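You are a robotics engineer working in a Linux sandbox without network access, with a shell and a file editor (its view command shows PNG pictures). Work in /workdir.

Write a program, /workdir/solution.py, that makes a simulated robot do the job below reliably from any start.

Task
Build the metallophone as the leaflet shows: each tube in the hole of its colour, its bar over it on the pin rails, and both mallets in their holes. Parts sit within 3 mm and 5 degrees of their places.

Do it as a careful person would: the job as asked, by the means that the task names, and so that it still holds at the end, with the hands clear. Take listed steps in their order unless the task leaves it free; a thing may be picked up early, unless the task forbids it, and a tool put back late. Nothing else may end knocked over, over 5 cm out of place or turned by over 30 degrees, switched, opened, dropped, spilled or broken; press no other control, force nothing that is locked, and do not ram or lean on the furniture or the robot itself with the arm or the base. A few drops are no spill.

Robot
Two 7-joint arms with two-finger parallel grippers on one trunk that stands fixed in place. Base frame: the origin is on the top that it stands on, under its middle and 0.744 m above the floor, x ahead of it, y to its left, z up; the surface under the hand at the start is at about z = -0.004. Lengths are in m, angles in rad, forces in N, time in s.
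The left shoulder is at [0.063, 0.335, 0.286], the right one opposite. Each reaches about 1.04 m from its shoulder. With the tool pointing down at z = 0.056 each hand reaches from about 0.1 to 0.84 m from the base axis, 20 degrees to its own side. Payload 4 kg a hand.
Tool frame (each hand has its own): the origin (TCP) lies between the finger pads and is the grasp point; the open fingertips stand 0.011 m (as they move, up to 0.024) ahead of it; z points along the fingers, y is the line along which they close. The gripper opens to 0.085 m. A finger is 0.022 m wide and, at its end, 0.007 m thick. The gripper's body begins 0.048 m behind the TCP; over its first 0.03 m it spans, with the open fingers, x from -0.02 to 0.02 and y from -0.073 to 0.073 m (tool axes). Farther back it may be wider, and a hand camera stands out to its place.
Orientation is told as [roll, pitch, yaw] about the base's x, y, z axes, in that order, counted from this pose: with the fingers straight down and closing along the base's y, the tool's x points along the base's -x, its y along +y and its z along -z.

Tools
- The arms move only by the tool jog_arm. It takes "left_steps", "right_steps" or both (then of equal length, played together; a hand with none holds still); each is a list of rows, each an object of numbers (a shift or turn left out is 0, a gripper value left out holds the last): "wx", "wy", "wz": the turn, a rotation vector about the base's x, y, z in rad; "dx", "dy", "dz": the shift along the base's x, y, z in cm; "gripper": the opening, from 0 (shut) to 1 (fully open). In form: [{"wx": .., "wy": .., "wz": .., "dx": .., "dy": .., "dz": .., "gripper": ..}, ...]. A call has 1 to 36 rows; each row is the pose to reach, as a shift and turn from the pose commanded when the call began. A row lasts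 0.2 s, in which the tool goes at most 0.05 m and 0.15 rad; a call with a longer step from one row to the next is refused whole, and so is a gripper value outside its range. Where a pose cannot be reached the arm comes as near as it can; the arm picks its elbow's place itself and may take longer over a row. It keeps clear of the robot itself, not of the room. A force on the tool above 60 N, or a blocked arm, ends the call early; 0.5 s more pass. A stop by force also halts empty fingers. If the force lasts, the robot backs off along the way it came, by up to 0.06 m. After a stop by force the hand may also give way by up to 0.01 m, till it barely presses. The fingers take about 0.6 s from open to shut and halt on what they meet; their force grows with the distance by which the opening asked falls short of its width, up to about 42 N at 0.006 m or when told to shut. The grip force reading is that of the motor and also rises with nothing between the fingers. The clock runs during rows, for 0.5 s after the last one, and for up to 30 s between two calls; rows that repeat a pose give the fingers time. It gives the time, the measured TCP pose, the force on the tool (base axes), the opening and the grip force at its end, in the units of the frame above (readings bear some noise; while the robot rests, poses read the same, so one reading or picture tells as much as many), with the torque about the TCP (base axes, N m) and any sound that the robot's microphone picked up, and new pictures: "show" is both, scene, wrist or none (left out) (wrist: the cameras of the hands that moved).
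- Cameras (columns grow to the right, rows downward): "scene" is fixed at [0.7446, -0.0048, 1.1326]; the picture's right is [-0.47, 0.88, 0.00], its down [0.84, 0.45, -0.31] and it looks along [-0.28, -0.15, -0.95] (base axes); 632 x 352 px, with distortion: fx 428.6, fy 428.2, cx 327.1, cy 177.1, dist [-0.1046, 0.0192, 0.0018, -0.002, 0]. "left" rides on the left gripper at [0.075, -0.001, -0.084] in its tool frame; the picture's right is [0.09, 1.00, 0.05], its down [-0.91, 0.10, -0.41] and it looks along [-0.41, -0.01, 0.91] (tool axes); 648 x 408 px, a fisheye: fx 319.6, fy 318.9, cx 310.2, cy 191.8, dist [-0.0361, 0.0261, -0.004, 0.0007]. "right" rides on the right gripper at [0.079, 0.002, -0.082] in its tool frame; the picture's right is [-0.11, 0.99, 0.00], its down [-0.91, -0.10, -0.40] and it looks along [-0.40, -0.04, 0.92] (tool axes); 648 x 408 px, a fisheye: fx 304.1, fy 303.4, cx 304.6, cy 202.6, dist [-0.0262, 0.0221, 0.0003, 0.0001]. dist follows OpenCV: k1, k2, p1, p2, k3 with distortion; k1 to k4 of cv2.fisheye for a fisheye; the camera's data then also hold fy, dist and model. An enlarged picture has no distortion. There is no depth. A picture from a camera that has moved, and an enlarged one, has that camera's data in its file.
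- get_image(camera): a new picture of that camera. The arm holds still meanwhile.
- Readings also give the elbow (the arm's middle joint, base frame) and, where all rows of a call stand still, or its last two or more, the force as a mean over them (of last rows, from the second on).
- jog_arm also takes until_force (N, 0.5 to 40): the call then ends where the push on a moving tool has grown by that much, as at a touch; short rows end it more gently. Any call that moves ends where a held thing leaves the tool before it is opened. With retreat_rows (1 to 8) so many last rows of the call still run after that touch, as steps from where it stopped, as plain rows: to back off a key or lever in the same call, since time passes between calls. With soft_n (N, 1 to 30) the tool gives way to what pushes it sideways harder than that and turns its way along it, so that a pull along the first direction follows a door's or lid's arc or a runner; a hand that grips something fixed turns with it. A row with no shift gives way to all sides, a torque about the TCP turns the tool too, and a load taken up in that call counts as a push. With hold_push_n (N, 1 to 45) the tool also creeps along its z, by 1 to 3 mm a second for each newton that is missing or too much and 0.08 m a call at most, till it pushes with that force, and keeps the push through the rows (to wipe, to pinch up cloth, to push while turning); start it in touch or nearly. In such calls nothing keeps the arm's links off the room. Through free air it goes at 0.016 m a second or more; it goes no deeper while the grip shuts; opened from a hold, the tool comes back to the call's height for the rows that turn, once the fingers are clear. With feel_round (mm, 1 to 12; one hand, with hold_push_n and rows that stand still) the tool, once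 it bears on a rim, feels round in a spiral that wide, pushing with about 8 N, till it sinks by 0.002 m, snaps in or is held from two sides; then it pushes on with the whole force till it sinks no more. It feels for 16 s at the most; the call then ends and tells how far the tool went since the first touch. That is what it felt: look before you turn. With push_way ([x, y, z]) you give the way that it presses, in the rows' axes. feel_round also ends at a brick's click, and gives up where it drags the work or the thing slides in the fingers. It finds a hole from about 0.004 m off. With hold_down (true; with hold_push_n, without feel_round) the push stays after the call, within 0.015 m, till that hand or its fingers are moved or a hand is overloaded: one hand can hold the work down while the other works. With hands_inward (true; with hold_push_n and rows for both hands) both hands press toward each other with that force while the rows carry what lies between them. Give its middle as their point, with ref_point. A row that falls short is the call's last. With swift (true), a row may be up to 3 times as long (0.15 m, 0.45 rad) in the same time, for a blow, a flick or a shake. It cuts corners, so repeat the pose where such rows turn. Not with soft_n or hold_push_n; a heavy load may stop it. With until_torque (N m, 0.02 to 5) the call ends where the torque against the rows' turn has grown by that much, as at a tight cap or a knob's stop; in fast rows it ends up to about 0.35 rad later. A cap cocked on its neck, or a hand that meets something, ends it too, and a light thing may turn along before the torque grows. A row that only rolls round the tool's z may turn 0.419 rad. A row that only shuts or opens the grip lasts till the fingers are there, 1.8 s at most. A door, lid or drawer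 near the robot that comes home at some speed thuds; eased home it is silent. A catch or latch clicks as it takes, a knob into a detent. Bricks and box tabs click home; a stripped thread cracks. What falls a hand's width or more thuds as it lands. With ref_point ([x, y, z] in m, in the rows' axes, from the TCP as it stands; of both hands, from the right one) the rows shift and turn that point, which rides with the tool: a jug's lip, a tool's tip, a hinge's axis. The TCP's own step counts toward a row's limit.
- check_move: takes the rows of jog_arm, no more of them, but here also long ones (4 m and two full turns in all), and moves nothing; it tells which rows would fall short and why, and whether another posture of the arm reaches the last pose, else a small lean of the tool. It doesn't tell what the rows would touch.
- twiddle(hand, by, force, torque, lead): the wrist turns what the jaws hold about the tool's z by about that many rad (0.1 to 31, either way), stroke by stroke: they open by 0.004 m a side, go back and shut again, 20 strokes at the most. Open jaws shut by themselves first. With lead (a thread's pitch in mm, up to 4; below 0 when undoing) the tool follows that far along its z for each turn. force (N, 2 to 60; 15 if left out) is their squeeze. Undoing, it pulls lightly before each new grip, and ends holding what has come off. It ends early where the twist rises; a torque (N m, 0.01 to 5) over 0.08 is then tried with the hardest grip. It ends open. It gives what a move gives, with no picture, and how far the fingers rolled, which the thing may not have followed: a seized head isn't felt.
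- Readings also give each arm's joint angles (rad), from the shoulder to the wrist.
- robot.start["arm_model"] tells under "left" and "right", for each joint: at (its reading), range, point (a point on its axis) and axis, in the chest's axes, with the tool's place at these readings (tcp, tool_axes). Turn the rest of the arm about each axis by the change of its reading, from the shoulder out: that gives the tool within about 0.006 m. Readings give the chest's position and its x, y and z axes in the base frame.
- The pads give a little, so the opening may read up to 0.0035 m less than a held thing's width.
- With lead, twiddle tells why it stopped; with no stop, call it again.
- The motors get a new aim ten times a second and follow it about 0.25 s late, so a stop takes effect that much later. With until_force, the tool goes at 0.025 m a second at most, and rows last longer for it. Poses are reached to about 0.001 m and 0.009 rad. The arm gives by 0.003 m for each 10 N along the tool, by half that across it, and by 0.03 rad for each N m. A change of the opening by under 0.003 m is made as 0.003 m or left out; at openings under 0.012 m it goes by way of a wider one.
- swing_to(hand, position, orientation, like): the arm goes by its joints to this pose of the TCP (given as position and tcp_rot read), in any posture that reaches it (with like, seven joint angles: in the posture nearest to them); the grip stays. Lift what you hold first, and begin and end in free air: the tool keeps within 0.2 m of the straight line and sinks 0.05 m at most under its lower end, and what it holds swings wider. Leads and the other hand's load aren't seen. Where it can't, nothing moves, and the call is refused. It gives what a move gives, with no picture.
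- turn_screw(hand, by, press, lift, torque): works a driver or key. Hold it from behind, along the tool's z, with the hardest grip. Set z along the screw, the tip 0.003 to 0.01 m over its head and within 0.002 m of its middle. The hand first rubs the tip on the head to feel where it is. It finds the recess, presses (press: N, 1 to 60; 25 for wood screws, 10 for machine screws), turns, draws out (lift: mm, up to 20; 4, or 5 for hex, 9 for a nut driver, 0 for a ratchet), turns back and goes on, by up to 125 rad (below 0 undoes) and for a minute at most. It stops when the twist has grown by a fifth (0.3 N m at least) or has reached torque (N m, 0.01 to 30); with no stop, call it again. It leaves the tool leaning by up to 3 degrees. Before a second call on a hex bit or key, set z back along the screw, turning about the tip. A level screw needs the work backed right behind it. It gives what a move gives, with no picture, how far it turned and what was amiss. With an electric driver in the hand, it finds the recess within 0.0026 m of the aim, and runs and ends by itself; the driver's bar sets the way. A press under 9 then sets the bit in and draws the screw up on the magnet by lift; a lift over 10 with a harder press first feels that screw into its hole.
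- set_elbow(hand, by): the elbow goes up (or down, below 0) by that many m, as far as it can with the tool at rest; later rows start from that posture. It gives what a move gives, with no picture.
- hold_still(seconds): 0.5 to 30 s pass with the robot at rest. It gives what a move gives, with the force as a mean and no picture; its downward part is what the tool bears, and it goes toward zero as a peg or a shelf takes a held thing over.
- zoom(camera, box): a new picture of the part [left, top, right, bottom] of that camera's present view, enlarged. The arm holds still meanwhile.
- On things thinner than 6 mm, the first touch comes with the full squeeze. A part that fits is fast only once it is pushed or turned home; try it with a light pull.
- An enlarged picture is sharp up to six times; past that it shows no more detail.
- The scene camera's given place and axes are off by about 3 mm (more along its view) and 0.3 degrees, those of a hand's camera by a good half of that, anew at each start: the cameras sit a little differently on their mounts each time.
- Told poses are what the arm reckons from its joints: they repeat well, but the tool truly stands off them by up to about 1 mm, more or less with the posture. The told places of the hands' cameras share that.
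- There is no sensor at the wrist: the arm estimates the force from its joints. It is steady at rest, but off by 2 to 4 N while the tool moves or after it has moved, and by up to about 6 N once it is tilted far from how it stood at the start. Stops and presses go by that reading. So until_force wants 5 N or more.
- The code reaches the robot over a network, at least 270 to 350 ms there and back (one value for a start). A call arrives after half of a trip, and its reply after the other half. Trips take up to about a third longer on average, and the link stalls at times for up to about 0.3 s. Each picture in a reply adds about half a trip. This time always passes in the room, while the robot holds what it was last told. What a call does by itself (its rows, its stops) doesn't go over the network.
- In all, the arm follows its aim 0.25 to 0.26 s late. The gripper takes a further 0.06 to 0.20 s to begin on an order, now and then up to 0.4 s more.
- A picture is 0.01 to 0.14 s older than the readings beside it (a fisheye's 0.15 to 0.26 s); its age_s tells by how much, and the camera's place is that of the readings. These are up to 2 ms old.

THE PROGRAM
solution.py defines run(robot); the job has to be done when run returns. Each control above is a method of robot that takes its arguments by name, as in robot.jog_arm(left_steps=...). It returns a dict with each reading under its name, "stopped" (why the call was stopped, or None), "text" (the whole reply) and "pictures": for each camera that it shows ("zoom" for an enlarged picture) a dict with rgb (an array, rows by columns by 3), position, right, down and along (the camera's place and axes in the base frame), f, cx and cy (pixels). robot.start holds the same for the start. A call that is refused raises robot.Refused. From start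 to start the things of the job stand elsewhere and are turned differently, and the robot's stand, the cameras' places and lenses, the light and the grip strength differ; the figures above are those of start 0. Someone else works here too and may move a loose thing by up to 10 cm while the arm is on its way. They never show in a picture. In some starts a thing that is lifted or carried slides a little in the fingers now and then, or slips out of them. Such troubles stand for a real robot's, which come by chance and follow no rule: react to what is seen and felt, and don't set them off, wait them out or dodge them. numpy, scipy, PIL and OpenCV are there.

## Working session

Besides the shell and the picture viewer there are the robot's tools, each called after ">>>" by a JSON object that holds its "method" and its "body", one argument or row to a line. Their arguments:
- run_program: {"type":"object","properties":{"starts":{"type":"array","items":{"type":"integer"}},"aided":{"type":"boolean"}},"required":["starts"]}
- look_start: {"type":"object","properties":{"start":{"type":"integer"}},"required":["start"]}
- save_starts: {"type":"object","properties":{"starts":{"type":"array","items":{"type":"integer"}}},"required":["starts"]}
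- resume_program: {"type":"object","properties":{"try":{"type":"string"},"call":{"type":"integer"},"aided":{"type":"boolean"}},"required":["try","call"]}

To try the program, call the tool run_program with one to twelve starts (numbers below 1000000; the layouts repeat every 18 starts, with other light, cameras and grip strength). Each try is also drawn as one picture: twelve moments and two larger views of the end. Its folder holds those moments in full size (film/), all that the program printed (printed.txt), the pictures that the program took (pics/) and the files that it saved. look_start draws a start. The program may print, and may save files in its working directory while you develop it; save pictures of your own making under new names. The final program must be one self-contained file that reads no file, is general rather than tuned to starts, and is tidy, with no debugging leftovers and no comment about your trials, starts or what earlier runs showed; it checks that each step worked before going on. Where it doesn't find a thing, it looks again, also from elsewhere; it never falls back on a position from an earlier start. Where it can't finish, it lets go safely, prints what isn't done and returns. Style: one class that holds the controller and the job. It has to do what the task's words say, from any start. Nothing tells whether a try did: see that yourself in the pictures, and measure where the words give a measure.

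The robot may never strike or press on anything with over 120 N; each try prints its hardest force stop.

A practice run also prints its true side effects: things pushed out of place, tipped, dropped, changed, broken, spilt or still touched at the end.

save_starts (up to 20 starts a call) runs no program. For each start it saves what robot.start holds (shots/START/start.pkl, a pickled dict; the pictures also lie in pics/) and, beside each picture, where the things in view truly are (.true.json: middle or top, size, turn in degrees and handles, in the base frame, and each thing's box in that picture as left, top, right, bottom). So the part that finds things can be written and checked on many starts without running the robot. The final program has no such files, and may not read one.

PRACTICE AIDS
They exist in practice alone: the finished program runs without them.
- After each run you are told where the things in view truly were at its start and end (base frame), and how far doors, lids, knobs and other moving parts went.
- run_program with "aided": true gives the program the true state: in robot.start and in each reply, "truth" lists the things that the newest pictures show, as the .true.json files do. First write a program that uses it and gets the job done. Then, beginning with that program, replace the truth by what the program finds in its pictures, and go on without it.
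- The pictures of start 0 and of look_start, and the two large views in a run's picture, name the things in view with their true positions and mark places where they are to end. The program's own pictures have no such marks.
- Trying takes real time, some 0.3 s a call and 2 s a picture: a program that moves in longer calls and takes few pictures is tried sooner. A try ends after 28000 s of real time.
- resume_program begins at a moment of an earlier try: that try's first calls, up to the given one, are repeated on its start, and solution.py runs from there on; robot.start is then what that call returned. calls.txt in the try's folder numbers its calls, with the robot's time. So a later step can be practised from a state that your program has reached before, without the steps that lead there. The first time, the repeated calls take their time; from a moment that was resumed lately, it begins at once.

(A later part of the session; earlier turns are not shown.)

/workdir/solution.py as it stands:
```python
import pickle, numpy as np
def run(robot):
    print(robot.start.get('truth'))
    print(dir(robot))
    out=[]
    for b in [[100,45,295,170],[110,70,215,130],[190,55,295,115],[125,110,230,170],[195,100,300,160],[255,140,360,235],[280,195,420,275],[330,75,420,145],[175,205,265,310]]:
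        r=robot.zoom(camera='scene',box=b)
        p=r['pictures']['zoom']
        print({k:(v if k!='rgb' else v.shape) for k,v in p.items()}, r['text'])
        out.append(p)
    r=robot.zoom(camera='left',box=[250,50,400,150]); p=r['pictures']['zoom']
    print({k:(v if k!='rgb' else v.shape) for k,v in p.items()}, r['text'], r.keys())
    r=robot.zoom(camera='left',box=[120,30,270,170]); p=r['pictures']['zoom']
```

View /workdir/v/a.png

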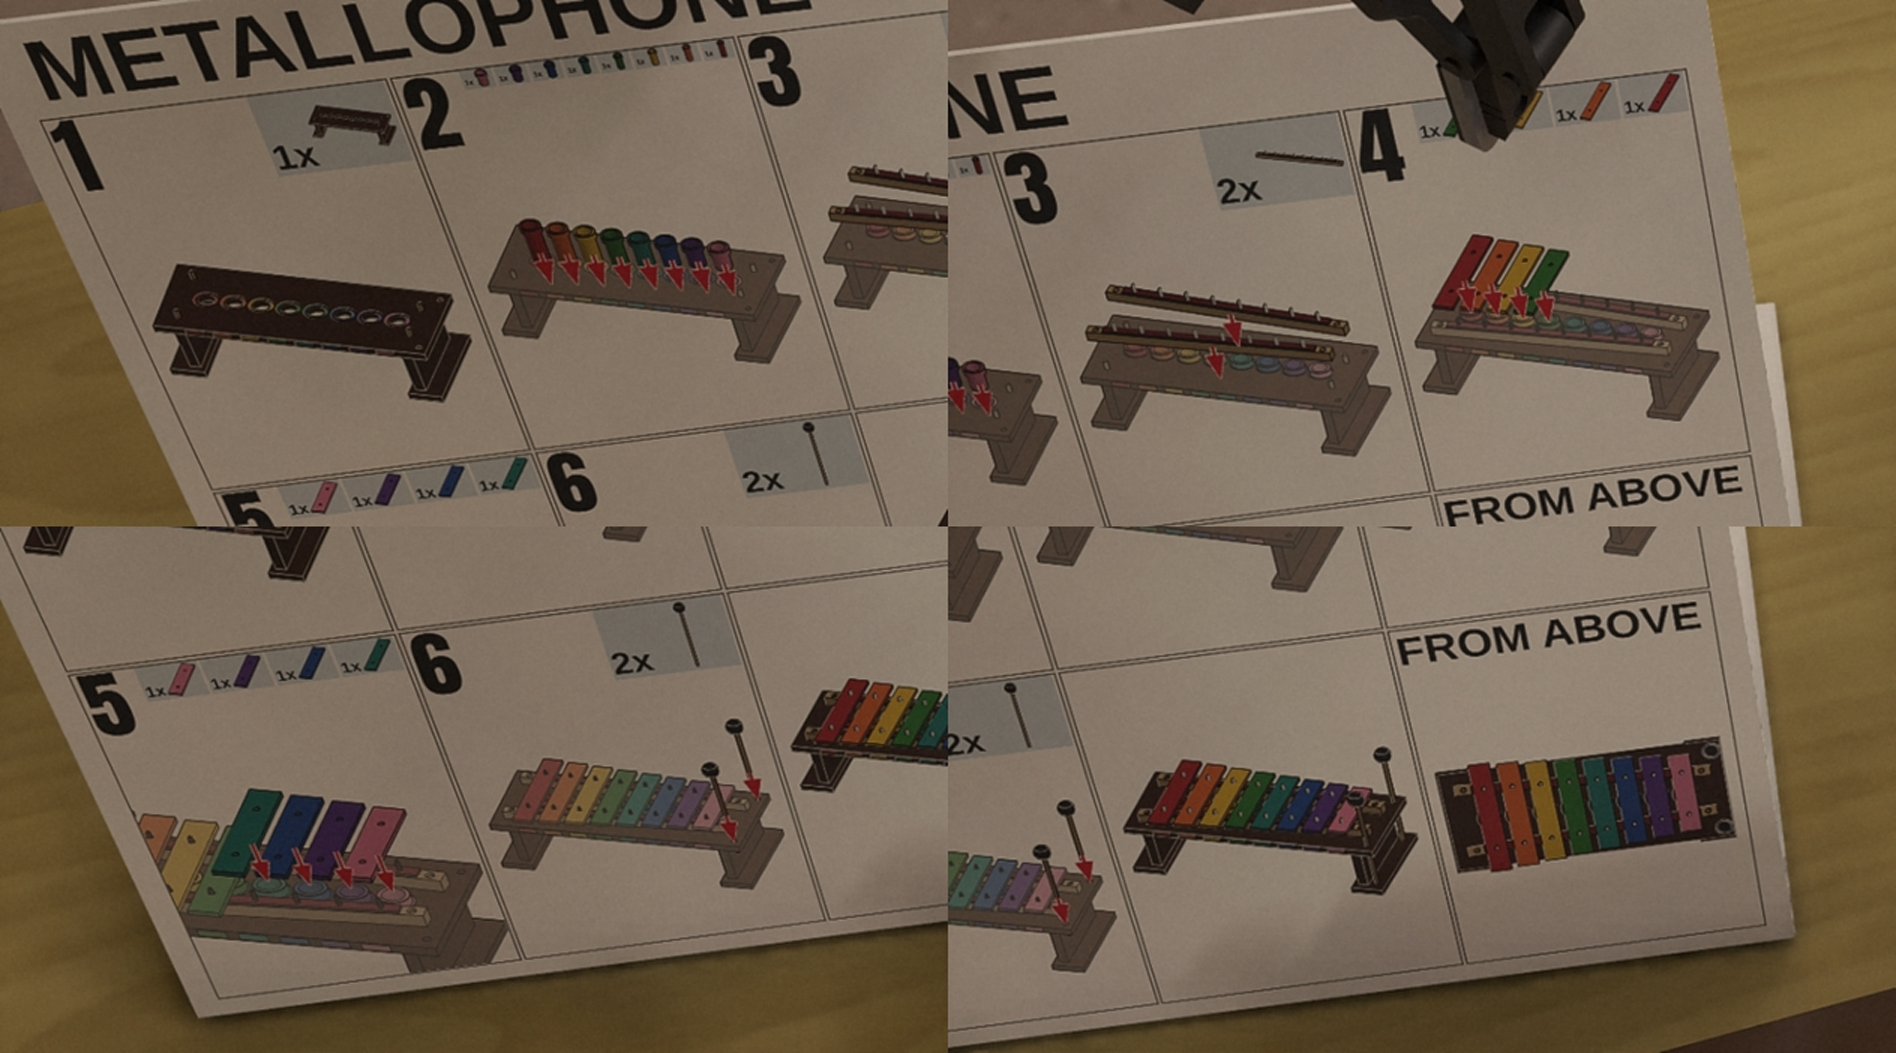

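View /workdir/v/b.png

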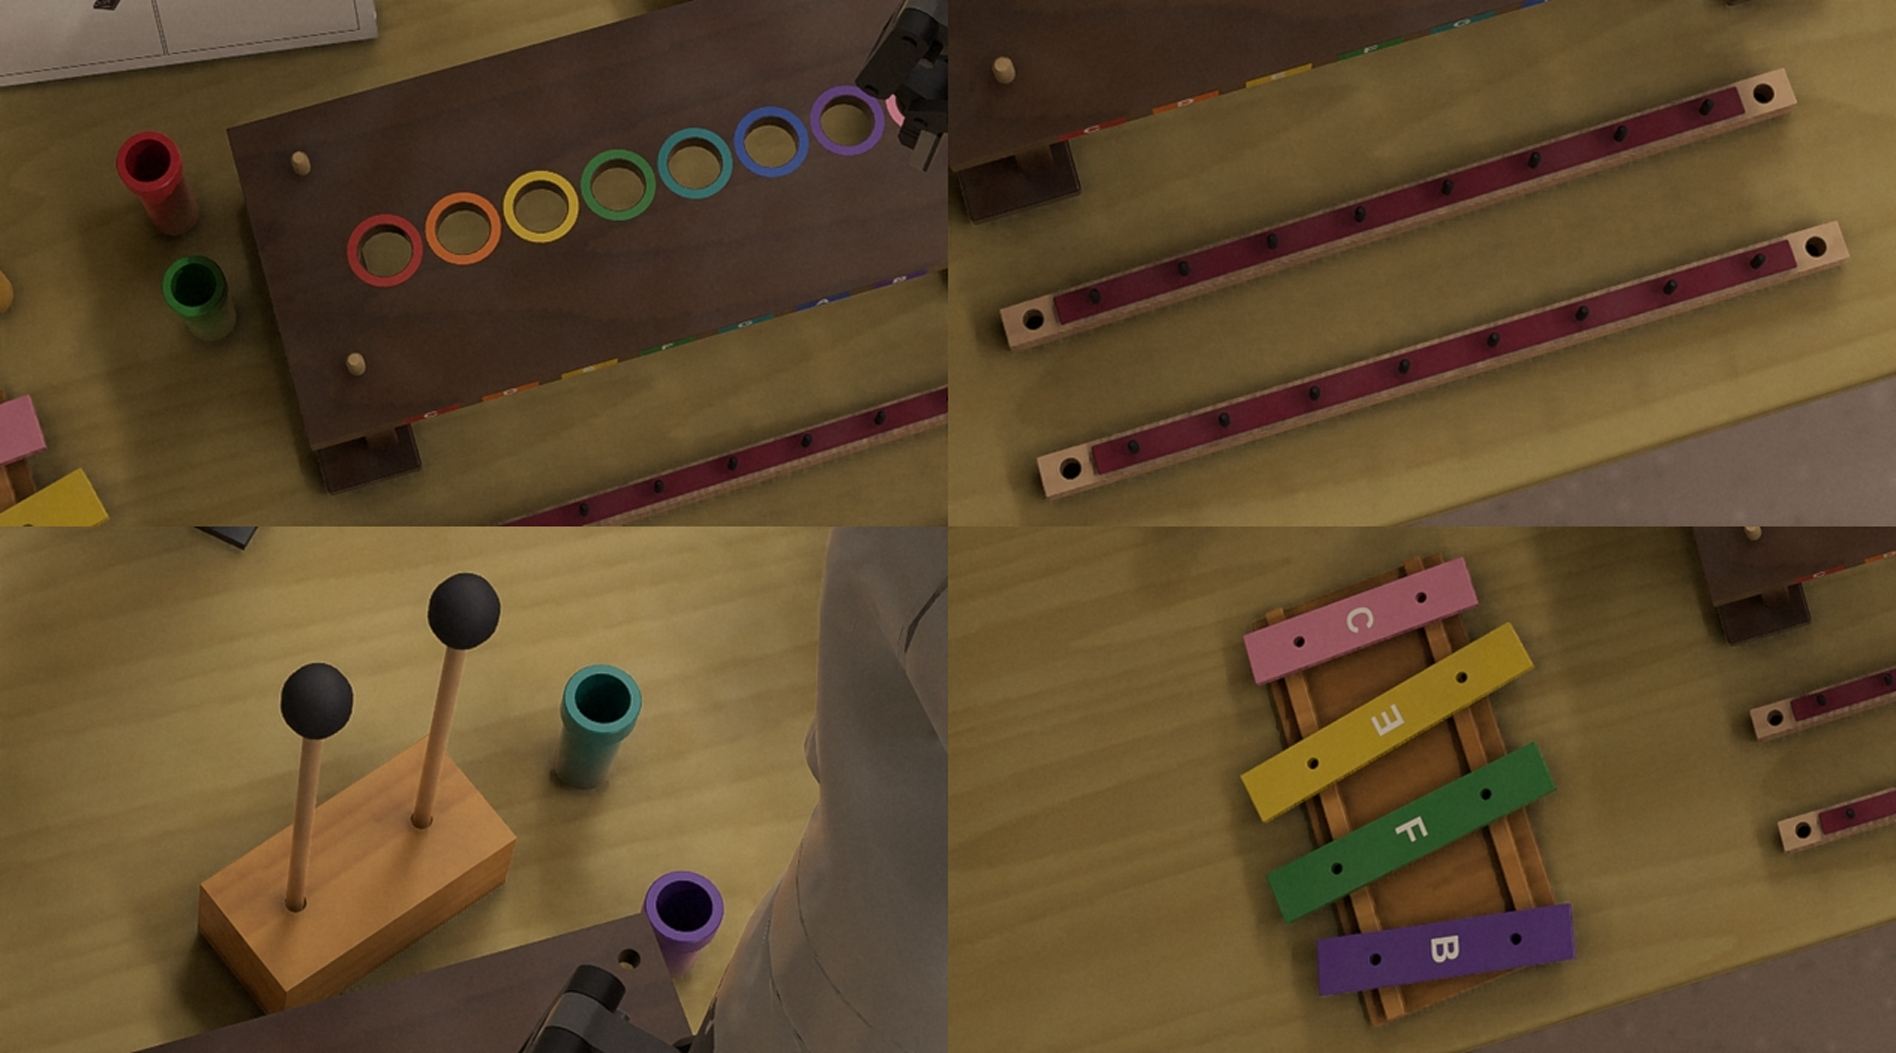

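View /workdir/v/c.png

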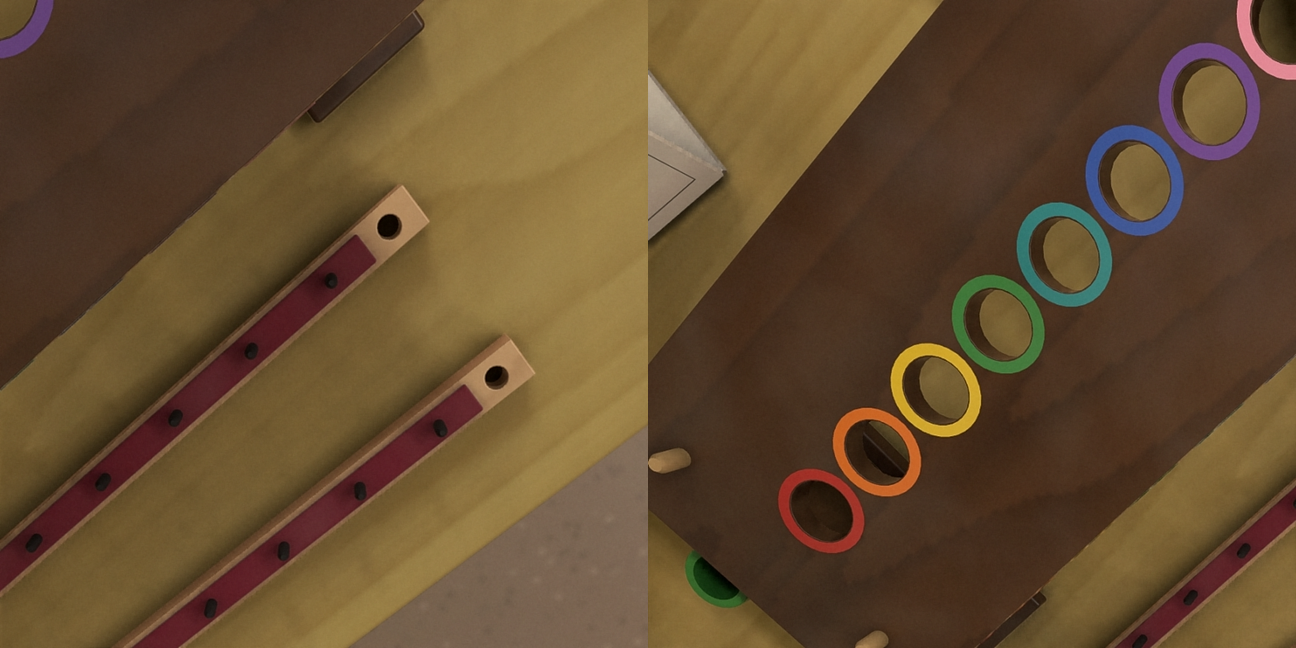

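```bash
cd /workdir && mkdir -p dev && cat > dev/u.py <<'E'
import json,glob,pickle,numpy as np,cv2
def truth(i):
    T={}
    for c in ['scene','left','right']:
        for t in json.load(open(f'/workdir/shots/{i}/pics/000_{c}.true.json'))['things']: T[t['name']]=t
    return T
def start(i): return pickle.load(open(f'/workdir/shots/{i}/start.pkl','rb'))
def loadpic(path):
    p=json.load(open(path[:-4]+'.json')); p['rgb']=cv2.imread(path)[:,:,::-1].copy(); return p
def ray(p,uv):
    uv=np.array(uv,float).reshape(-1,1,2)
    K=np.array([[p['f'],0,p['cx']],[0,p.get('fy',p['f']),p['cy']],[0,0,1]])
    m=p.get('model')
    if m=='fisheye': n=cv2.fisheye.undistortPoints(uv,K,np.array(p['dist'],float))
    else: n=cv2.undistortPoints(uv,K,np.array(p.get('dist',[0,0,0,0,0]),float))
    n=n.reshape(-1,2); R=np.array([p['right'],p['down'],p['along']],float)
    d=np.c_[n,np.ones(len(n))]@R
    return d/np.linalg.norm(d,axis=1)[:,None]
def onz(p,uv,z):
    d=ray(p,uv); o=np.array(p['position']); return o+d*((z-o[2])/d[:,2])[:,None]
def tri(obs):
    A=np.zeros((3,3));b=np.zeros(3)
    for p,uv in obs:
        d=ray(p,uv)[0];M=np.eye(3)-np.outer(d,d);A+=M;b+=M@np.array(p['position'])
    return np.linalg.solve(A,b)
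E
cd dev && python3 - <<'E'
from u import *
np.set_printoptions(precision=4,suppress=True,linewidth=200)
for i in range(18):
    T=truth(i)
    tubes=np.array([t['centre'] for n,t in T.items() if 'tube' in n])
    bars=np.array([t['centre'] for n,t in T.items() if 'bar' in n])
    d=np.linalg.norm(tubes[:,None,:2]-tubes[None,:,:2],axis=2)+np.eye(8)
    print(i,T['red resonator tube']['size'],T['red resonator tube']['foot_top_z'],T['red tone bar']['size'],T['pink tone bar']['size'],T['red tone bar']['foot_top_z'],'pole',tubes[np.argmin(np.hypot(*tubes[:,:2].T))][:2],'mind %.3f'%d.min(), 'far',bars[np.argmax(bars[:,0])][:2], np.r_[tubes,bars][:,1].min(), np.r_[tubes,bars][:,1].max())
a=loadpic('../runs/002_start0/pics/006_zoom.png'); b=loadpic('../runs/002_start0/pics/012_zoom.png')
r=tri([(a,(385/1.5,250/1.5)),(b,(821-648,511))]);p=tri([(a,(847/1.5,120/1.5)),(b,(1209-648,101))])
print(r,p,np.linalg.norm(r-p)/6)
s=start(0)['pictures']
print('leaflet top', tri([(s['scene'],(316/3,219/3)),(s['right'],(72,349))]),tri([(s['scene'],(823/3,150/3)),(s['right'],(378,31))]),'bottom',onz(s['scene'],[(437/3,497/3),(869/3,439/3)],-0.004))
print('mallet',tri([(s['scene'],(1122/3,257/3)),(s['right'],(574,50))]))
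E
```

```text
0 [0.029, 0.029, 0.082] [-0.004, 0.078] [0.028, 0.174, 0.006] [0.028, 0.123, 0.006] [0.008, 0.014] pole [0.072 0.057] mind 0.058 far [ 0.816 -0.261] -0.508 0.245
1 [0.029, 0.029, 0.082] [-0.001, 0.081] [0.028, 0.174, 0.006] [0.028, 0.124, 0.006] [0.012, 0.018] pole [0.027 0.077] mind 0.074 far [ 0.817 -0.312] -0.506 0.244
2 [0.029, 0.029, 0.083] [-0.004, 0.078] [0.028, 0.175, 0.006] [0.028, 0.124, 0.006] [0.008, 0.014] pole [0.311 0.012] mind 0.063 far [ 0.627 -0.082] -0.195 0.661
3 [0.028, 0.028, 0.079] [-0.006, 0.072] [0.027, 0.167, 0.006] [0.027, 0.118, 0.006] [0.005, 0.011] pole [ 0.312 -0.129] mind 0.045 far [0.603 0.461] -0.249 0.562
4 [0.031, 0.031, 0.087] [-0.006, 0.081] [0.03, 0.184, 0.006] [0.03, 0.13, 0.006] [0.006, 0.012] pole [0.115 0.011] mind 0.052 far [ 0.716 -0.338] -0.538 0.213
5 [0.028, 0.028, 0.08] [-0.006, 0.075] [0.027, 0.171, 0.006] [0.027, 0.121, 0.006] [0.006, 0.012] pole [0.087 0.069] mind 0.062 far [ 0.787 -0.263] -0.514 0.204
6 [0.028, 0.028, 0.08] [-0.01, 0.07] [0.027, 0.169, 0.006] [0.027, 0.12, 0.006] [0.003, 0.009] pole [0.085 0.03 ] mind 0.095 far [ 0.815 -0.29 ] -0.488 0.216
7 [0.031, 0.031, 0.089] [0.0, 0.089] [0.03, 0.188, 0.006] [0.03, 0.133, 0.006] [0.012, 0.019] pole [ 0.161 -0.104] mind 0.054 far [ 0.807 -0.291] -0.496 0.225
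8 [0.027, 0.027, 0.077] [-0.003, 0.073] [0.026, 0.162, 0.006] [0.026, 0.115, 0.006] [0.009, 0.014] pole [ 0.077 -0.045] mind 0.068 far [ 0.796 -0.171] -0.483 0.227
9 [0.03, 0.03, 0.085] [-0.001, 0.084] [0.029, 0.18, 0.006] [0.029, 0.128, 0.006] [0.01, 0.016] pole [ 0.06  -0.062] mind 0.057 far [ 0.708 -0.458] -0.661 0.151
10 [0.028, 0.028, 0.08] [-0.001, 0.079] [0.027, 0.171, 0.006] [0.027, 0.121, 0.006] [0.011, 0.017] pole [ 0.087 -0.03 ] mind 0.060 far [ 0.856 -0.238] -0.422 0.262
11 [0.031, 0.031, 0.088] [-0.006, 0.082] [0.03, 0.187, 0.006] [0.03, 0.132, 0.006] [0.006, 0.012] pole [0.169 0.289] mind 0.048 far [ 0.649 -0.236] -0.381 0.475
12 [0.028, 0.028, 0.079] [-0.006, 0.074] [0.027, 0.168, 0.006] [0.027, 0.119, 0.006] [0.006, 0.012] pole [0.096 0.008] mind 0.061 far [ 0.776 -0.238] -0.475 0.199
13 [0.027, 0.027, 0.078] [-0.003, 0.074] [0.027, 0.165, 0.006] [0.027, 0.117, 0.006] [0.008, 0.014] pole [0.158 0.017] mind 0.078 far [ 0.805 -0.41 ] -0.589 0.195
14 [0.029, 0.029, 0.082] [-0.006, 0.076] [0.028, 0.174, 0.006] [0.028, 0.124, 0.006] [0.006, 0.012] pole [0.021 0.081] mind 0.046 far [ 0.805 -0.152] -0.387 0.258
15 [0.03, 0.03, 0.084] [-0.002, 0.082] [0.029, 0.178, 0.006] [0.029, 0.126, 0.006] [0.011, 0.017] pole [0.143 0.013] mind 0.069 far [ 0.817 -0.163] -0.493 0.207
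16 [0.028, 0.028, 0.079] [-0.001, 0.078] [0.027, 0.168, 0.006] [0.027, 0.119, 0.006] [0.01, 0.016] pole [ 0.122 -0.021] mind 0.054 far [ 0.745 -0.405] -0.571 0.206
17 [0.027, 0.027, 0.077] [-0.005, 0.072] [0.026, 0.164, 0.006] [0.026, 0.116, 0.006] [0.008, 0.013] pole [ 0.13  -0.033] mind 0.060 far [ 0.861 -0.171] -0.423 0.228
[ 0.5064 -0.2335  0.0976] [ 0.3492 -0.0753  0.0966] 0.03716939603643972
leaflet top [ 0.5106 -0.7323  0.2585] [ 0.2697 -0.4007  0.265 ] bottom [[ 0.6281 -0.6554 -0.004 ]
 [ 0.3832 -0.3185 -0.004 ]]
mallet [ 0.2349 -0.1642  0.1961]
```

```bash
cd /workdir && cat > dev/probe_base.py <<'E'
import pickle, time, numpy as np, cv2
from scipy.spatial.transform import Rotation as Rot
np.set_printoptions(precision=4,suppress=True,linewidth=200)
def project(p,X):
    X=np.atleast_2d(X); c=(X-p['position'])@np.array([p['right'],p['down'],p['along']]).T
    r=np.hypot(c[:,0],c[:,1])+1e-12
    if p.get('model')=='fisheye':
        t=np.arctan2(r,c[:,2]);k=p['dist'];g=t*(1+k[0]*t**2+k[1]*t**4+k[2]*t**6+k[3]*t**8)/r
    else:
        q=(r/c[:,2])**2;k=p.get('dist',[0,0]);g=(1+k[0]*q+k[1]*q*q)/c[:,2]
    return np.c_[p['f']*c[:,0]*g+p['cx'],p.get('fy',p['f'])*c[:,1]*g+p['cy']]
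class P:
    def __init__(s,robot):
        s.r=robot; s.s=dict(robot.start); s.log=[]; s.pic=dict(robot.start['pictures'])
    def pose(s,h): return np.array(s.s[h+'_position']),Rot.from_euler('xyz',s.s[h+'_tcp_rot'])
    def rows(s,h,pos,yaw,pitch=0,grip=None,step=0.045,way=None):
        p0,R0=s.pose(h); e0=np.array(s.s[h+'_tcp_rot']); e1=np.array([0,np.radians(pitch),np.radians(yaw)])
        d=e1-e0; d[2]=(d[2]+np.pi)%(2*np.pi)-np.pi
        if way and d[2]*way<0: d[2]+=way*2*np.pi
        n=int(max(np.linalg.norm(np.array(pos)-p0)/step,np.linalg.norm(d)/0.14))+1
        out=[]
        for i in range(1,n+1):
            w=(Rot.from_euler('xyz',e0+d*i/n)*R0.inv()).as_rotvec(); t=(np.array(pos)-p0)*100*i/n
            row=dict(zip(['wx','wy','wz','dx','dy','dz'],map(float,np.r_[w,t])))
            if grip is not None: row['gripper']=grip
            out.append(row)
        return out
    def go(s,h,pos,yaw,pitch=0,grip=None,step=0.045,way=None,**kw):
        rows=s.rows(h,pos,yaw,pitch,grip,step,way); t=time.time();c=s.s['clock']
        r=s.r.jog_arm(**{h+'_steps':rows},**kw); s.s.update(r)
        p,R=s.pose(h)
        print('go',h,np.array(pos),yaw,pitch,'n',len(rows),'err',(p-pos)*1000,np.degrees(r[h+'_tcp_rot']),'q',r[h+'_joint angles'],'el',r[h+'_elbow'],'F',r[h+'_force'],'w',r[h+'_gripper_width'],r[h+'_grip_force'],r['stopped'],'sim %.1f real %.1f'%(r['clock']-c,time.time()-t))
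        return r
    def img(s,c,tag=''):
        t=time.time();r=s.r.get_image(camera=c); p=r['pictures'][c]; s.pic[c]=p
        s.log.append(dict(tag=tag,cam=c,pic=p,truth=r.get('truth'),state={k:v for k,v in s.s.items() if k not in('pictures','truth')}));print('img',len(s.log)-1,c,tag,'%.1f'%(time.time()-t));return p
    def zoom(s,c,X,half,tag=''):
        u,v=project(s.pic[c],X)[0];H,W=s.pic[c]['rgb'].shape[:2]
        u=min(max(u,half),W-half);v=min(max(v,half),H-half)
        return s.zbox(c,[int(u-half),int(v-half),int(u+half),int(v+half)],tag)
    def zbox(s,c,box,tag=''):
        t=time.time();r=s.r.zoom(camera=c,box=box);p=r['pictures']['zoom']
        s.log.append(dict(tag=tag,cam=c,pic=p,truth=r.get('truth'),state={k:v for k,v in s.s.items() if k not in('pictures','truth')}));print('zoom',len(s.log)-1,c,tag,box,p['rgb'].shape,p['f'],p['cx'],p['cy'],'%.1f'%(time.time()-t));return p
    def save(s): pickle.dump(s.log,open('log.pkl','wb'))
E
cat dev/probe_base.py - > solution.py <<'E'
def run(robot):
    s=P(robot)
    try:
        C=np.array([0.4147,-0.1412,0.097]);a=np.array([-0.7046,0.7096,0]);b=np.array([-0.7096,-0.7046,0]);Z=np.array([0,0,1.])
        r=s.go('right',[0.3,-0.6,0.42],0)
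        print(r['text'])
        s.go('left',C+Z*0.2,45)
        s.img('left'); s.zbox('left',[100,0,548,408]); s.zbox('left',[0,0,648,408]); s.zbox('left',[100,100,548,300])
        s.go('left',C+a*0.14+Z*0.06-b*0.03,45)
        s.img('left'); s.zoom('left',C+a*0.13,50); s.zoom('left',C+a*0.165+b*0.045,50);s.zoom('left',C+a*0.165-b*0.045,50)
        s.go('left',C+a*0.14+Z*0.06,135)
        s.img('left'); s.zoom('left',C+a*0.13,50); s.zoom('left',C+a*0.165+b*0.045,50);s.zoom('left',C+a*0.165-b*0.045,50)
        s.go('left',C-a*0.14+Z*0.06,135)
        s.img('left'); s.zoom('left',C-a*0.13,50); s.zoom('left',C-a*0.16+b*0.05,50);s.zoom('left',C-a*0.16-b*0.05,50)
        s.go('left',C-a*0.14+Z*0.06-b*0.03,45)
        s.img('left'); s.zoom('left',C-a*0.13,50); s.zoom('left',C-a*0.16+b*0.05,50);s.zoom('left',C-a*0.16-b*0.05,50)
        s.go('left',C+a*0.13+Z*0.06-b*0.2,45)
        s.go('left',C+a*0.13-Z*0.02-b*0.2,45)
        s.img('left'); s.zbox('left',[200,100,400,300])
        s.go('left',C+a*0.13-Z*0.02-b*0.2,225,way=1)
        s.img('left'); s.zbox('left',[200,100,400,300])
        s.go('left',C+Z*0.15-b*0.2,225)
        s.img('left')
        s.go('left',[0.25,0.05,0.25],180,-20)
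        s.img('left');s.img('scene');s.zoom('scene',[0.03,0,0.1],60)
        s.go('left',[0.25,0.05,0.25],180)
        for pos in [[0.072,0.057,0.07],[0.027,0.077,0.04],[0.085,0.03,0.04]]:
          for yaw in [130,220,310]:
            print(pos,yaw,robot.check_move(left_steps=s.rows('left',pos,yaw))['text'])
        print(robot.check_move(left_steps=s.rows('left',[0.3,0,0.25],180)))
        print(robot.check_move(left_steps=s.rows('left',[1.3,0,0.25],180)))
    finally:
        s.save()
E
```

```text
(no output)
```

>>> {"method": "run_program", "body": {
  "starts": [0]
}}

```text
start 0: the program ran to its end; ended at 50 s after 51 calls; force stops 0; side effects: none; picture: runs/003_start0/film.png
truly, at the start (base frame, m): red resonator tube middle [0.521, -0.355, 0.037], turned 132.0 degrees; red tone bar middle [0.139, 0.148, 0.011], turned -147.0 degrees; orange resonator tube middle [0.072, 0.057, 0.032], turned 102.0 degrees; orange tone bar middle [0.292, 0.245, 0.011], turned -150.0 degrees; yellow resonator tube middle [0.601, -0.414, 0.028], turned 108.0 degrees; yellow tone bar middle [0.731, -0.352, 0.011], turned -120.0 degrees; green resonator tube middle [0.559, -0.311, 0.026], turned 99.0 degrees; green tone bar middle [0.774, -0.309, 0.011], turned 55.0 degrees; teal resonator tube middle [0.137, -0.118, 0.023], turned 106.0 degrees; teal tone bar middle [0.192, 0.177, 0.011], turned -153.0 degrees; blue resonator tube middle [0.142, 0.019, 0.02], turned 104.0 degrees; blue tone bar middle [0.246, 0.211, 0.011], turned -163.0 degrees; purple resonator tube middle [0.195, -0.054, 0.017], turned 119.0 degrees; purple tone bar middle [0.816, -0.261, 0.011], turned 36.0 degrees; pink resonator tube middle [0.666, -0.508, 0.016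], turned 125.0 degrees; pink tone bar middle [0.692, -0.394, 0.011], turned 49.0 degrees
truly, at the end (base frame, m): red resonator tube middle [0.521, -0.355, 0.037], turned 132.0 degrees; red tone bar middle [0.139, 0.148, 0.011], turned -147.0 degrees; orange resonator tube middle [0.072, 0.057, 0.032], turned 102.0 degrees; orange tone bar middle [0.292, 0.245, 0.011], turned -150.0 degrees; yellow resonator tube middle [0.601, -0.414, 0.028], turned 108.0 degrees; yellow tone bar middle [0.731, -0.352, 0.011], turned -120.0 degrees; green resonator tube middle [0.559, -0.311, 0.026], turned 99.0 degrees; green tone bar middle [0.774, -0.309, 0.011], turned 55.0 degrees; teal resonator tube middle [0.137, -0.118, 0.023], turned 106.0 degrees; teal tone bar middle [0.192, 0.177, 0.011], turned -153.0 degrees; blue resonator tube middle [0.142, 0.019, 0.02], turned 104.0 degrees; blue tone bar middle [0.246, 0.211, 0.011], turned -163.0 degrees; purple resonator tube middle [0.195, -0.054, 0.017], turned 119.0 degrees; purple tone bar middle [0.816, -0.261, 0.011], turned 36.0 degrees; pink resonator tube middle [0.666, -0.508, 0.016], turned 125.0 degrees; pink tone bar middle [0.692, -0.394, 0.011], turned 49.0 degrees
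.5
img 25 left  1.4
img 26 scene  0.7
zoom 27 scene  [389, 18, 509, 138] (351, 632, 3) 1191.1 -33.4 460.3 0.6
go left [0.25 0.05 0.25] 180 0 n 3 err [ 0.4 -0.1  0.1] [  -0.1146   -0.1146 -179.9087] q [2.021, 0.286, 1.321, 1.929, -0.304, 1.159, -0.586] el [0.0151, 0.213, 0.688] F [1.0, -0.3, 0.5] w 0.085 0.1 None sim 3.2 real 0.9
[0.072, 0.057, 0.07] 130 left hand would fall short: row 7 (row 7: the arm would meet the robot's body; short by 0.005 m and 0.017 rad; no clear posture reaches the last pose from here; it does with the tool turned by [-0.175, 0.192, 0.0] rad about the base axes)
[0.072, 0.057, 0.07] 220 every row is in reach
[0.072, 0.057, 0.07] 310 left hand would fall short: row 17 (row 17: the arm would meet the robot's body; short by 0.004 m and 0.035 rad; no clear posture reaches the last pose from here; it does with the tool turned by [-0.175, 0.192, 0.0] rad about the base axes)
[0.027, 0.077, 0.04] 130 left hand would fall short: row 7 (row 7: the arm would meet the robot's body; short by 0.047 m and 0.14 rad; no clear posture reaches the last pose from here)
[0.027, 0.077, 0.04] 220 every row is in reach
[0.027, 0.077, 0.04] 310 left hand would fall short: row 16, 17 (row 16: the arm would meet the robot's body; short by 0.014 m and 0.105 rad; no clear posture reaches the last pose from here)
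[0.085, 0.03, 0.04] 130 left hand would fall short: row 7 (row 7: the arm would meet the robot's body; short by 0.02 m and 0.07 rad; no clear posture reaches the last pose from here; it does with the tool turned by [-0.332, 0.401, 0.0] rad about the base axes)
[0.085, 0.03, 0.04] 220 every row is in reach
[0.085, 0.03, 0.04] 310 left hand would fall short: row 16, 17 (row 16: the arm would meet the robot's body; short by 0.007 m and 0.052 rad; no clear posture reaches the last pose from here; it does with the tool turned by [-0.332, 0.401, 0.0] rad about the base axes)
{'stopped': None, 'text': 'every row is in reach', 'every row is in reach': '', 'pictures': {}}
{'stopped': None, 'text': 'left hand would fall short: row 10, 11, 12, 13, 14, 15, 16, 17, 18, 19, 20, 21, 22, 23, 24 (row 10: joint 4 at its end (1 is at the shoulder); short by 0.015 m and 0.0 rad; no clear posture reaches the last pose from here)', 'left hand would fall short': 'row 10, 11, 12, 13, 14, 15, 16, 17, 18, 19, 20, 21, 22, 23, 24 (row 10: joint 4 at its end (1 is at the shoulder); short by 0.015 m and 0.0 rad; no clear posture reaches the last pose from here)', 'pictures': {}}
```

```bash
cd /workdir && ls runs/* && cat runs/003*/printed.txt
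```

```text
runs/002_start0:
calls.txt
film
film.png
pics
printed.txt
solution.py

runs/003_start0:
calls.txt
film
film.png
log.pkl
pics
printed.txt
solution.py
go right [ 0.3  -0.6   0.42] 0 0 n 5 err [-0.2 -0.6 -0.3] [0.2292 0.     0.1146] q [0.209, 0.253, 1.414, 1.4, -0.253, 1.7, -1.972] el [0.1711, -0.3169, 0.6918] F [-0.3, -1.4, -0.8] w 0.085 0.0 None sim 1.7 real 0.9
clock: 1.7
left_position: [0.4591, 0.0214, 0.401]
left_tcp_rot: [0.0, -0.002, 0.0]
left_force: [0.0, 0.0, 0.1]
left_torque: [0.0, 0.01, 0.0]
left_gripper_width: 0.085
left_grip_force: 0.0
left_joint angles: [0.564, 0.489, -0.187, 0.923, 0.089, 1.735, 2.426]
left_elbow: [0.2292, 0.2299, 0.6579]
right_position: [0.2998, -0.6006, 0.4197]
right_tcp_rot: [0.004, 0.0, 0.002]
right_force: [-0.3, -1.4, -0.8]
right_torque: [0.19, 0.07, -0.18]
right_gripper_width: 0.085
right_grip_force: 0.0
right_joint angles: [0.209, 0.253, 1.414, 1.4, -0.253, 1.7, -1.972]
right_elbow: [0.1711, -0.3169, 0.6918]
right joints allow a turn about the tool's z of: [1.571, -5.236]
chest position: [-0.0001, 0.0, 0.2857]
chest axes: [[1.0, 0.0, 0.0], [0.0, 1.0, 0.0], [0.0, 0.0, 1.0]]
go left [ 0.4147 -0.1412  0.297 ] 45 0 n 6 err [-0.3 -0.7 -0.4] [ 0.2865  0.1146 45.0918] q [0.902, 0.723, -0.054, 0.838, 0.033, 1.588, 1.412] el [0.2361, 0.115, 0.602] F [1.6, 0.0, 1.3] w 0.085 0.0 None sim 2.1 real 1.0
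img 0 left  1.0
zoom 1 left  [100, 0, 548, 408] (648, 648, 3) 295.6 292.3 297.4 1.1
zoom 2 left  [0, 0, 648, 408] (648, 648, 3) 151.1 323.8 323.8 1.1
zoom 3 left  [100, 100, 548, 300] (648, 648, 3) 356.1 294.3 310.5 1.1
go left [ 0.3373 -0.0207  0.157 ] 45 0 n 5 err [-0.144  0.918  0.7  ] [-0.4011  0.     44.9199] q [0.862, 0.483, -0.054, 1.744, 0.033, 0.909, 1.428] el [0.1911, 0.185, 0.6592] F [1.6, 0.4, 0.7] w 0.085 0.1 None sim 4.0 real 1.1
img 4 left  0.9
zoom 5 left  [248, 101, 348, 201] (648, 648, 3) 1978.7 404.3 589.5 1.0
zoom 6 left  [334, 16, 434, 116] (648, 648, 3) 1539.7 -94.1 1022.1 1.0
zoom 7 left  [307, 188, 407, 288] (648, 648, 3) 1928.7 20.5 23.9 0.9
go left [ 0.3161 -0.0419  0.157 ] 135 0 n 12 err [ 0.244 -0.444 -0.9  ] [  0.1719  -0.1146 134.9889] q [1.189, 0.508, 0.332, 1.728, -0.202, 0.939, 0.009] el [0.1421, 0.14, 0.652] F [0.5, 2.2, 0.0] w 0.085 0.0 None sim 5.5 real 1.8
img 8 left  1.1
zoom 9 left  [265, 145, 365, 245] (648, 648, 3) 2025.7 292.2 303.0 1.0
zoom 10 left  [339, 209, 439, 309] (648, 648, 3) 1786.2 -161.4 -93.5 1.0
zoom 11 left  [179, 193, 279, 293] (648, 648, 3) 1808.5 824.8 1.9 1.0
go left [ 0.5133 -0.2405  0.157 ] 135 0 n 7 err [-10.444  10.644  -0.3  ] [  0.2292   0.2865 134.9889] q [0.909, 1.288, 0.311, 0.072, -0.309, 1.78, -0.101] el [0.3129, 0.0139, 0.401] F [0.8, 0.7, -0.2] w 0.085 0.1 None sim 5.5 real 2.0
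img 12 left  1.0
zoom 13 left  [264, 153, 364, 253] (648, 648, 3) 2022.9 299.0 250.2 0.9
zoom 14 left  [371, 108, 471, 208] (648, 648, 3) 1710.4 -330.3 530.9 1.0
zoom 15 left  [168, 87, 268, 187] (648, 648, 3) 1753.8 880.6 662.4 1.0
go left [ 0.5346 -0.2194  0.157 ] 45 0 n 12 err [-20.032  -4.394  -1.2  ] [-0.573   0.4011 97.5747] q [0.892, 1.307, 0.618, 0.019, -0.609, 1.806, 0.559] el [0.3209, 0.017, 0.392] F [0.8, -1.5, 0.3] w 0.085 0.0 None sim 5.4 real 2.1
img 16 left  1.2
zoom 17 left  [286, 149, 386, 249] (648, 648, 3) 2003.3 155.2 276.4 1.0
zoom 18 left  [346, 46, 446, 146] (648, 648, 3) 1663.3 -184.1 889.4 1.0
zoom 19 left  [173, 148, 273, 248] (648, 648, 3) 1854.8 864.9 283.7 1.0
go left [0.465 0.092 0.157] 45 0 n 8 err [-0.322  0.032  0.7  ] [-0.1146  0.4011 44.6907] q [0.785, 0.546, 0.396, 1.667, -0.251, 0.979, 2.061] el [0.2199, 0.1779, 0.644] F [0.7, -1.1, 0.0] w 0.085 0.0 None sim 5.5 real 1.9
go left [0.465 0.092 0.077] 45 0 n 2 err [ 0.778  0.532 -0.7  ] [ 0.4011 -0.1719 45.4356] q [0.77, 0.681, 0.368, 1.745, -0.321, 0.782, 2.103] el [0.2559, 0.1489, 0.6111] F [-0.5, -0.5, 0.4] w 0.085 0.0 None sim 1.2 real 0.9
img 20 left  1.0
zoom 21 left  [200, 100, 400, 300] (648, 648, 3) 949.2 359.3 295.0 1.0
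go left [0.465 0.092 0.077] 225 0 n 23 err [ 0.078 -0.068  1.2  ] [   0.        0.     -135.1607] q [1.187, 0.93, 1.138, 1.768, -0.951, 1.107, -0.497] el [0.1959, 0.0169, 0.533] F [0.9, 0.0, 1.3] w 0.085 0.0 None sim 6.6 real 3.0
img 22 left  1.0
zoom 23 left  [200, 100, 400, 300] (648, 648, 3) 949.2 359.3 295.0 1.0
go left [ 0.5566 -0.0003  0.247 ] 225 0 n 5 err [-0.52  0.28 -0.6 ] [  -0.1719    0.2292 -135.3899] q [1.016, 0.92, 1.168, 0.981, -0.82, 1.649, -0.92] el [0.246, 0.0468, 0.5362] F [-0.4, 0.2, 0.5] w 0.085 0.1 None sim 2.9 real 1.1
img 24 left  0.9
go left [0.25 0.05 0.25] 180 -20 n 7 err [-0.4 -0.3  0.1] [   0.2865  -20.1108 -179.9087] q [1.52, 0.459, 1.108, 1.77, -0.545, 1.527, -0.265] el [0.078, 0.1389, 0.6601] F [-0.4, 0.0, 2.5] w 0.085 0.0 None sim 2.8 real 1.5
img 25 left  1.4
img 26 scene  0.7
zoom 27 scene  [389, 18, 509, 138] (351, 632, 3) 1191.1 -33.4 460.3 0.6
go left [0.25 0.05 0.25] 180 0 n 3 err [ 0.4 -0.1  0.1] [  -0.1146   -0.1146 -179.9087] q [2.021, 0.286, 1.321, 1.929, -0.304, 1.159, -0.586] el [0.0151, 0.213, 0.688] F [1.0, -0.3, 0.5] w 0.085 0.1 None sim 3.2 real 0.9
[0.072, 0.057, 0.07] 130 left hand would fall short: row 7 (row 7: the arm would meet the robot's body; short by 0.005 m and 0.017 rad; no clear posture reaches the last pose from here; it does with the tool turned by [-0.175, 0.192, 0.0] rad about the base axes)
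[0.072, 0.057, 0.07] 220 every row is in reach
[0.072, 0.057, 0.07] 310 left hand would fall short: row 17 (row 17: the arm would meet the robot's body; short by 0.004 m and 0.035 rad; no clear posture reaches the last pose from here; it does with the tool turned by [-0.175, 0.192, 0.0] rad about the base axes)
[0.027, 0.077, 0.04] 130 left hand would fall short: row 7 (row 7: the arm would meet the robot's body; short by 0.047 m and 0.14 rad; no clear posture reaches the last pose from here)
[0.027, 0.077, 0.04] 220 every row is in reach
[0.027, 0.077, 0.04] 310 left hand would fall short: row 16, 17 (row 16: the arm would meet the robot's body; short by 0.014 m and 0.105 rad; no clear posture reaches the last pose from here)
[0.085, 0.03, 0.04] 130 left hand would fall short: row 7 (row 7: the arm would meet the robot's body; short by 0.02 m and 0.07 rad; no clear posture reaches the last pose from here; it does with the tool turned by [-0.332, 0.401, 0.0] rad about the base axes)
[0.085, 0.03, 0.04] 220 every row is in reach
[0.085, 0.03, 0.04] 310 left hand would fall short: row 16, 17 (row 16: the arm would meet the robot's body; short by 0.007 m and 0.052 rad; no clear posture reaches the last pose from here; it does with the tool turned by [-0.332, 0.401, 0.0] rad about the base axes)
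{'stopped': None, 'text': 'every row is in reach', 'every row is in reach': '', 'pictures': {}}
{'stopped': None, 'text': 'left hand would fall short: row 10, 11, 12, 13, 14, 15, 16, 17, 18, 19, 20, 21, 22, 23, 24 (row 10: joint 4 at its end (1 is at the shoulder); short by 0.015 m and 0.0 rad; no clear posture reaches the last pose from here)', 'left hand would fall short': 'row 10, 11, 12, 13, 14, 15, 16, 17, 18, 19, 20, 21, 22, 23, 24 (row 10: joint 4 at its end (1 is at the shoulder); short by 0.015 m and 0.0 rad; no clear posture reaches the last pose from here)', 'pictures': {}}
```

```bash
cd /workdir/dev && cat >> u.py <<'E'
def sheet(ims,path,cols=3,w=648,labels=None):
    out=[]
    for k,im in enumerate(ims):
        im=np.ascontiguousarray(im)
        if im.ndim==2: im=np.dstack([im]*3)
        im=cv2.resize(im,(w,int(round(im.shape[0]*w/im.shape[1]))),interpolation=cv2.INTER_AREA if w<im.shape[1] else cv2.INTER_CUBIC)
        if labels is not None: cv2.putText(im,str(labels[k]),(4,16),0,0.55,(255,255,255),1)
        out.append(im)
    rows=[]
    for i in range(0,len(out),cols):
        r=out[i:i+cols];h=max(x.shape[0] for x in r)
        r=[np.pad(x,((0,h-x.shape[0]),(0,0),(0,0))) for x in r]+[np.zeros((h,w,3),np.uint8)]*(cols-len(r))
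        rows.append(np.hstack(r))
    cv2.imwrite(path,np.vstack(rows)[:,:,::-1])
E
python3 - <<'E'
from u import *
L=pickle.load(open('../runs/003_start0/log.pkl','rb'))
ids=[4,5,6,7,10,11]
sheet([L[i]['pic']['rgb'] for i in ids],'../v/a.png',labels=ids)
ids=[0,20,25,21,23,27]
sheet([L[i]['pic']['rgb'] for i in ids],'../v/b.png',labels=ids)
E
```

```text
(no output)
```

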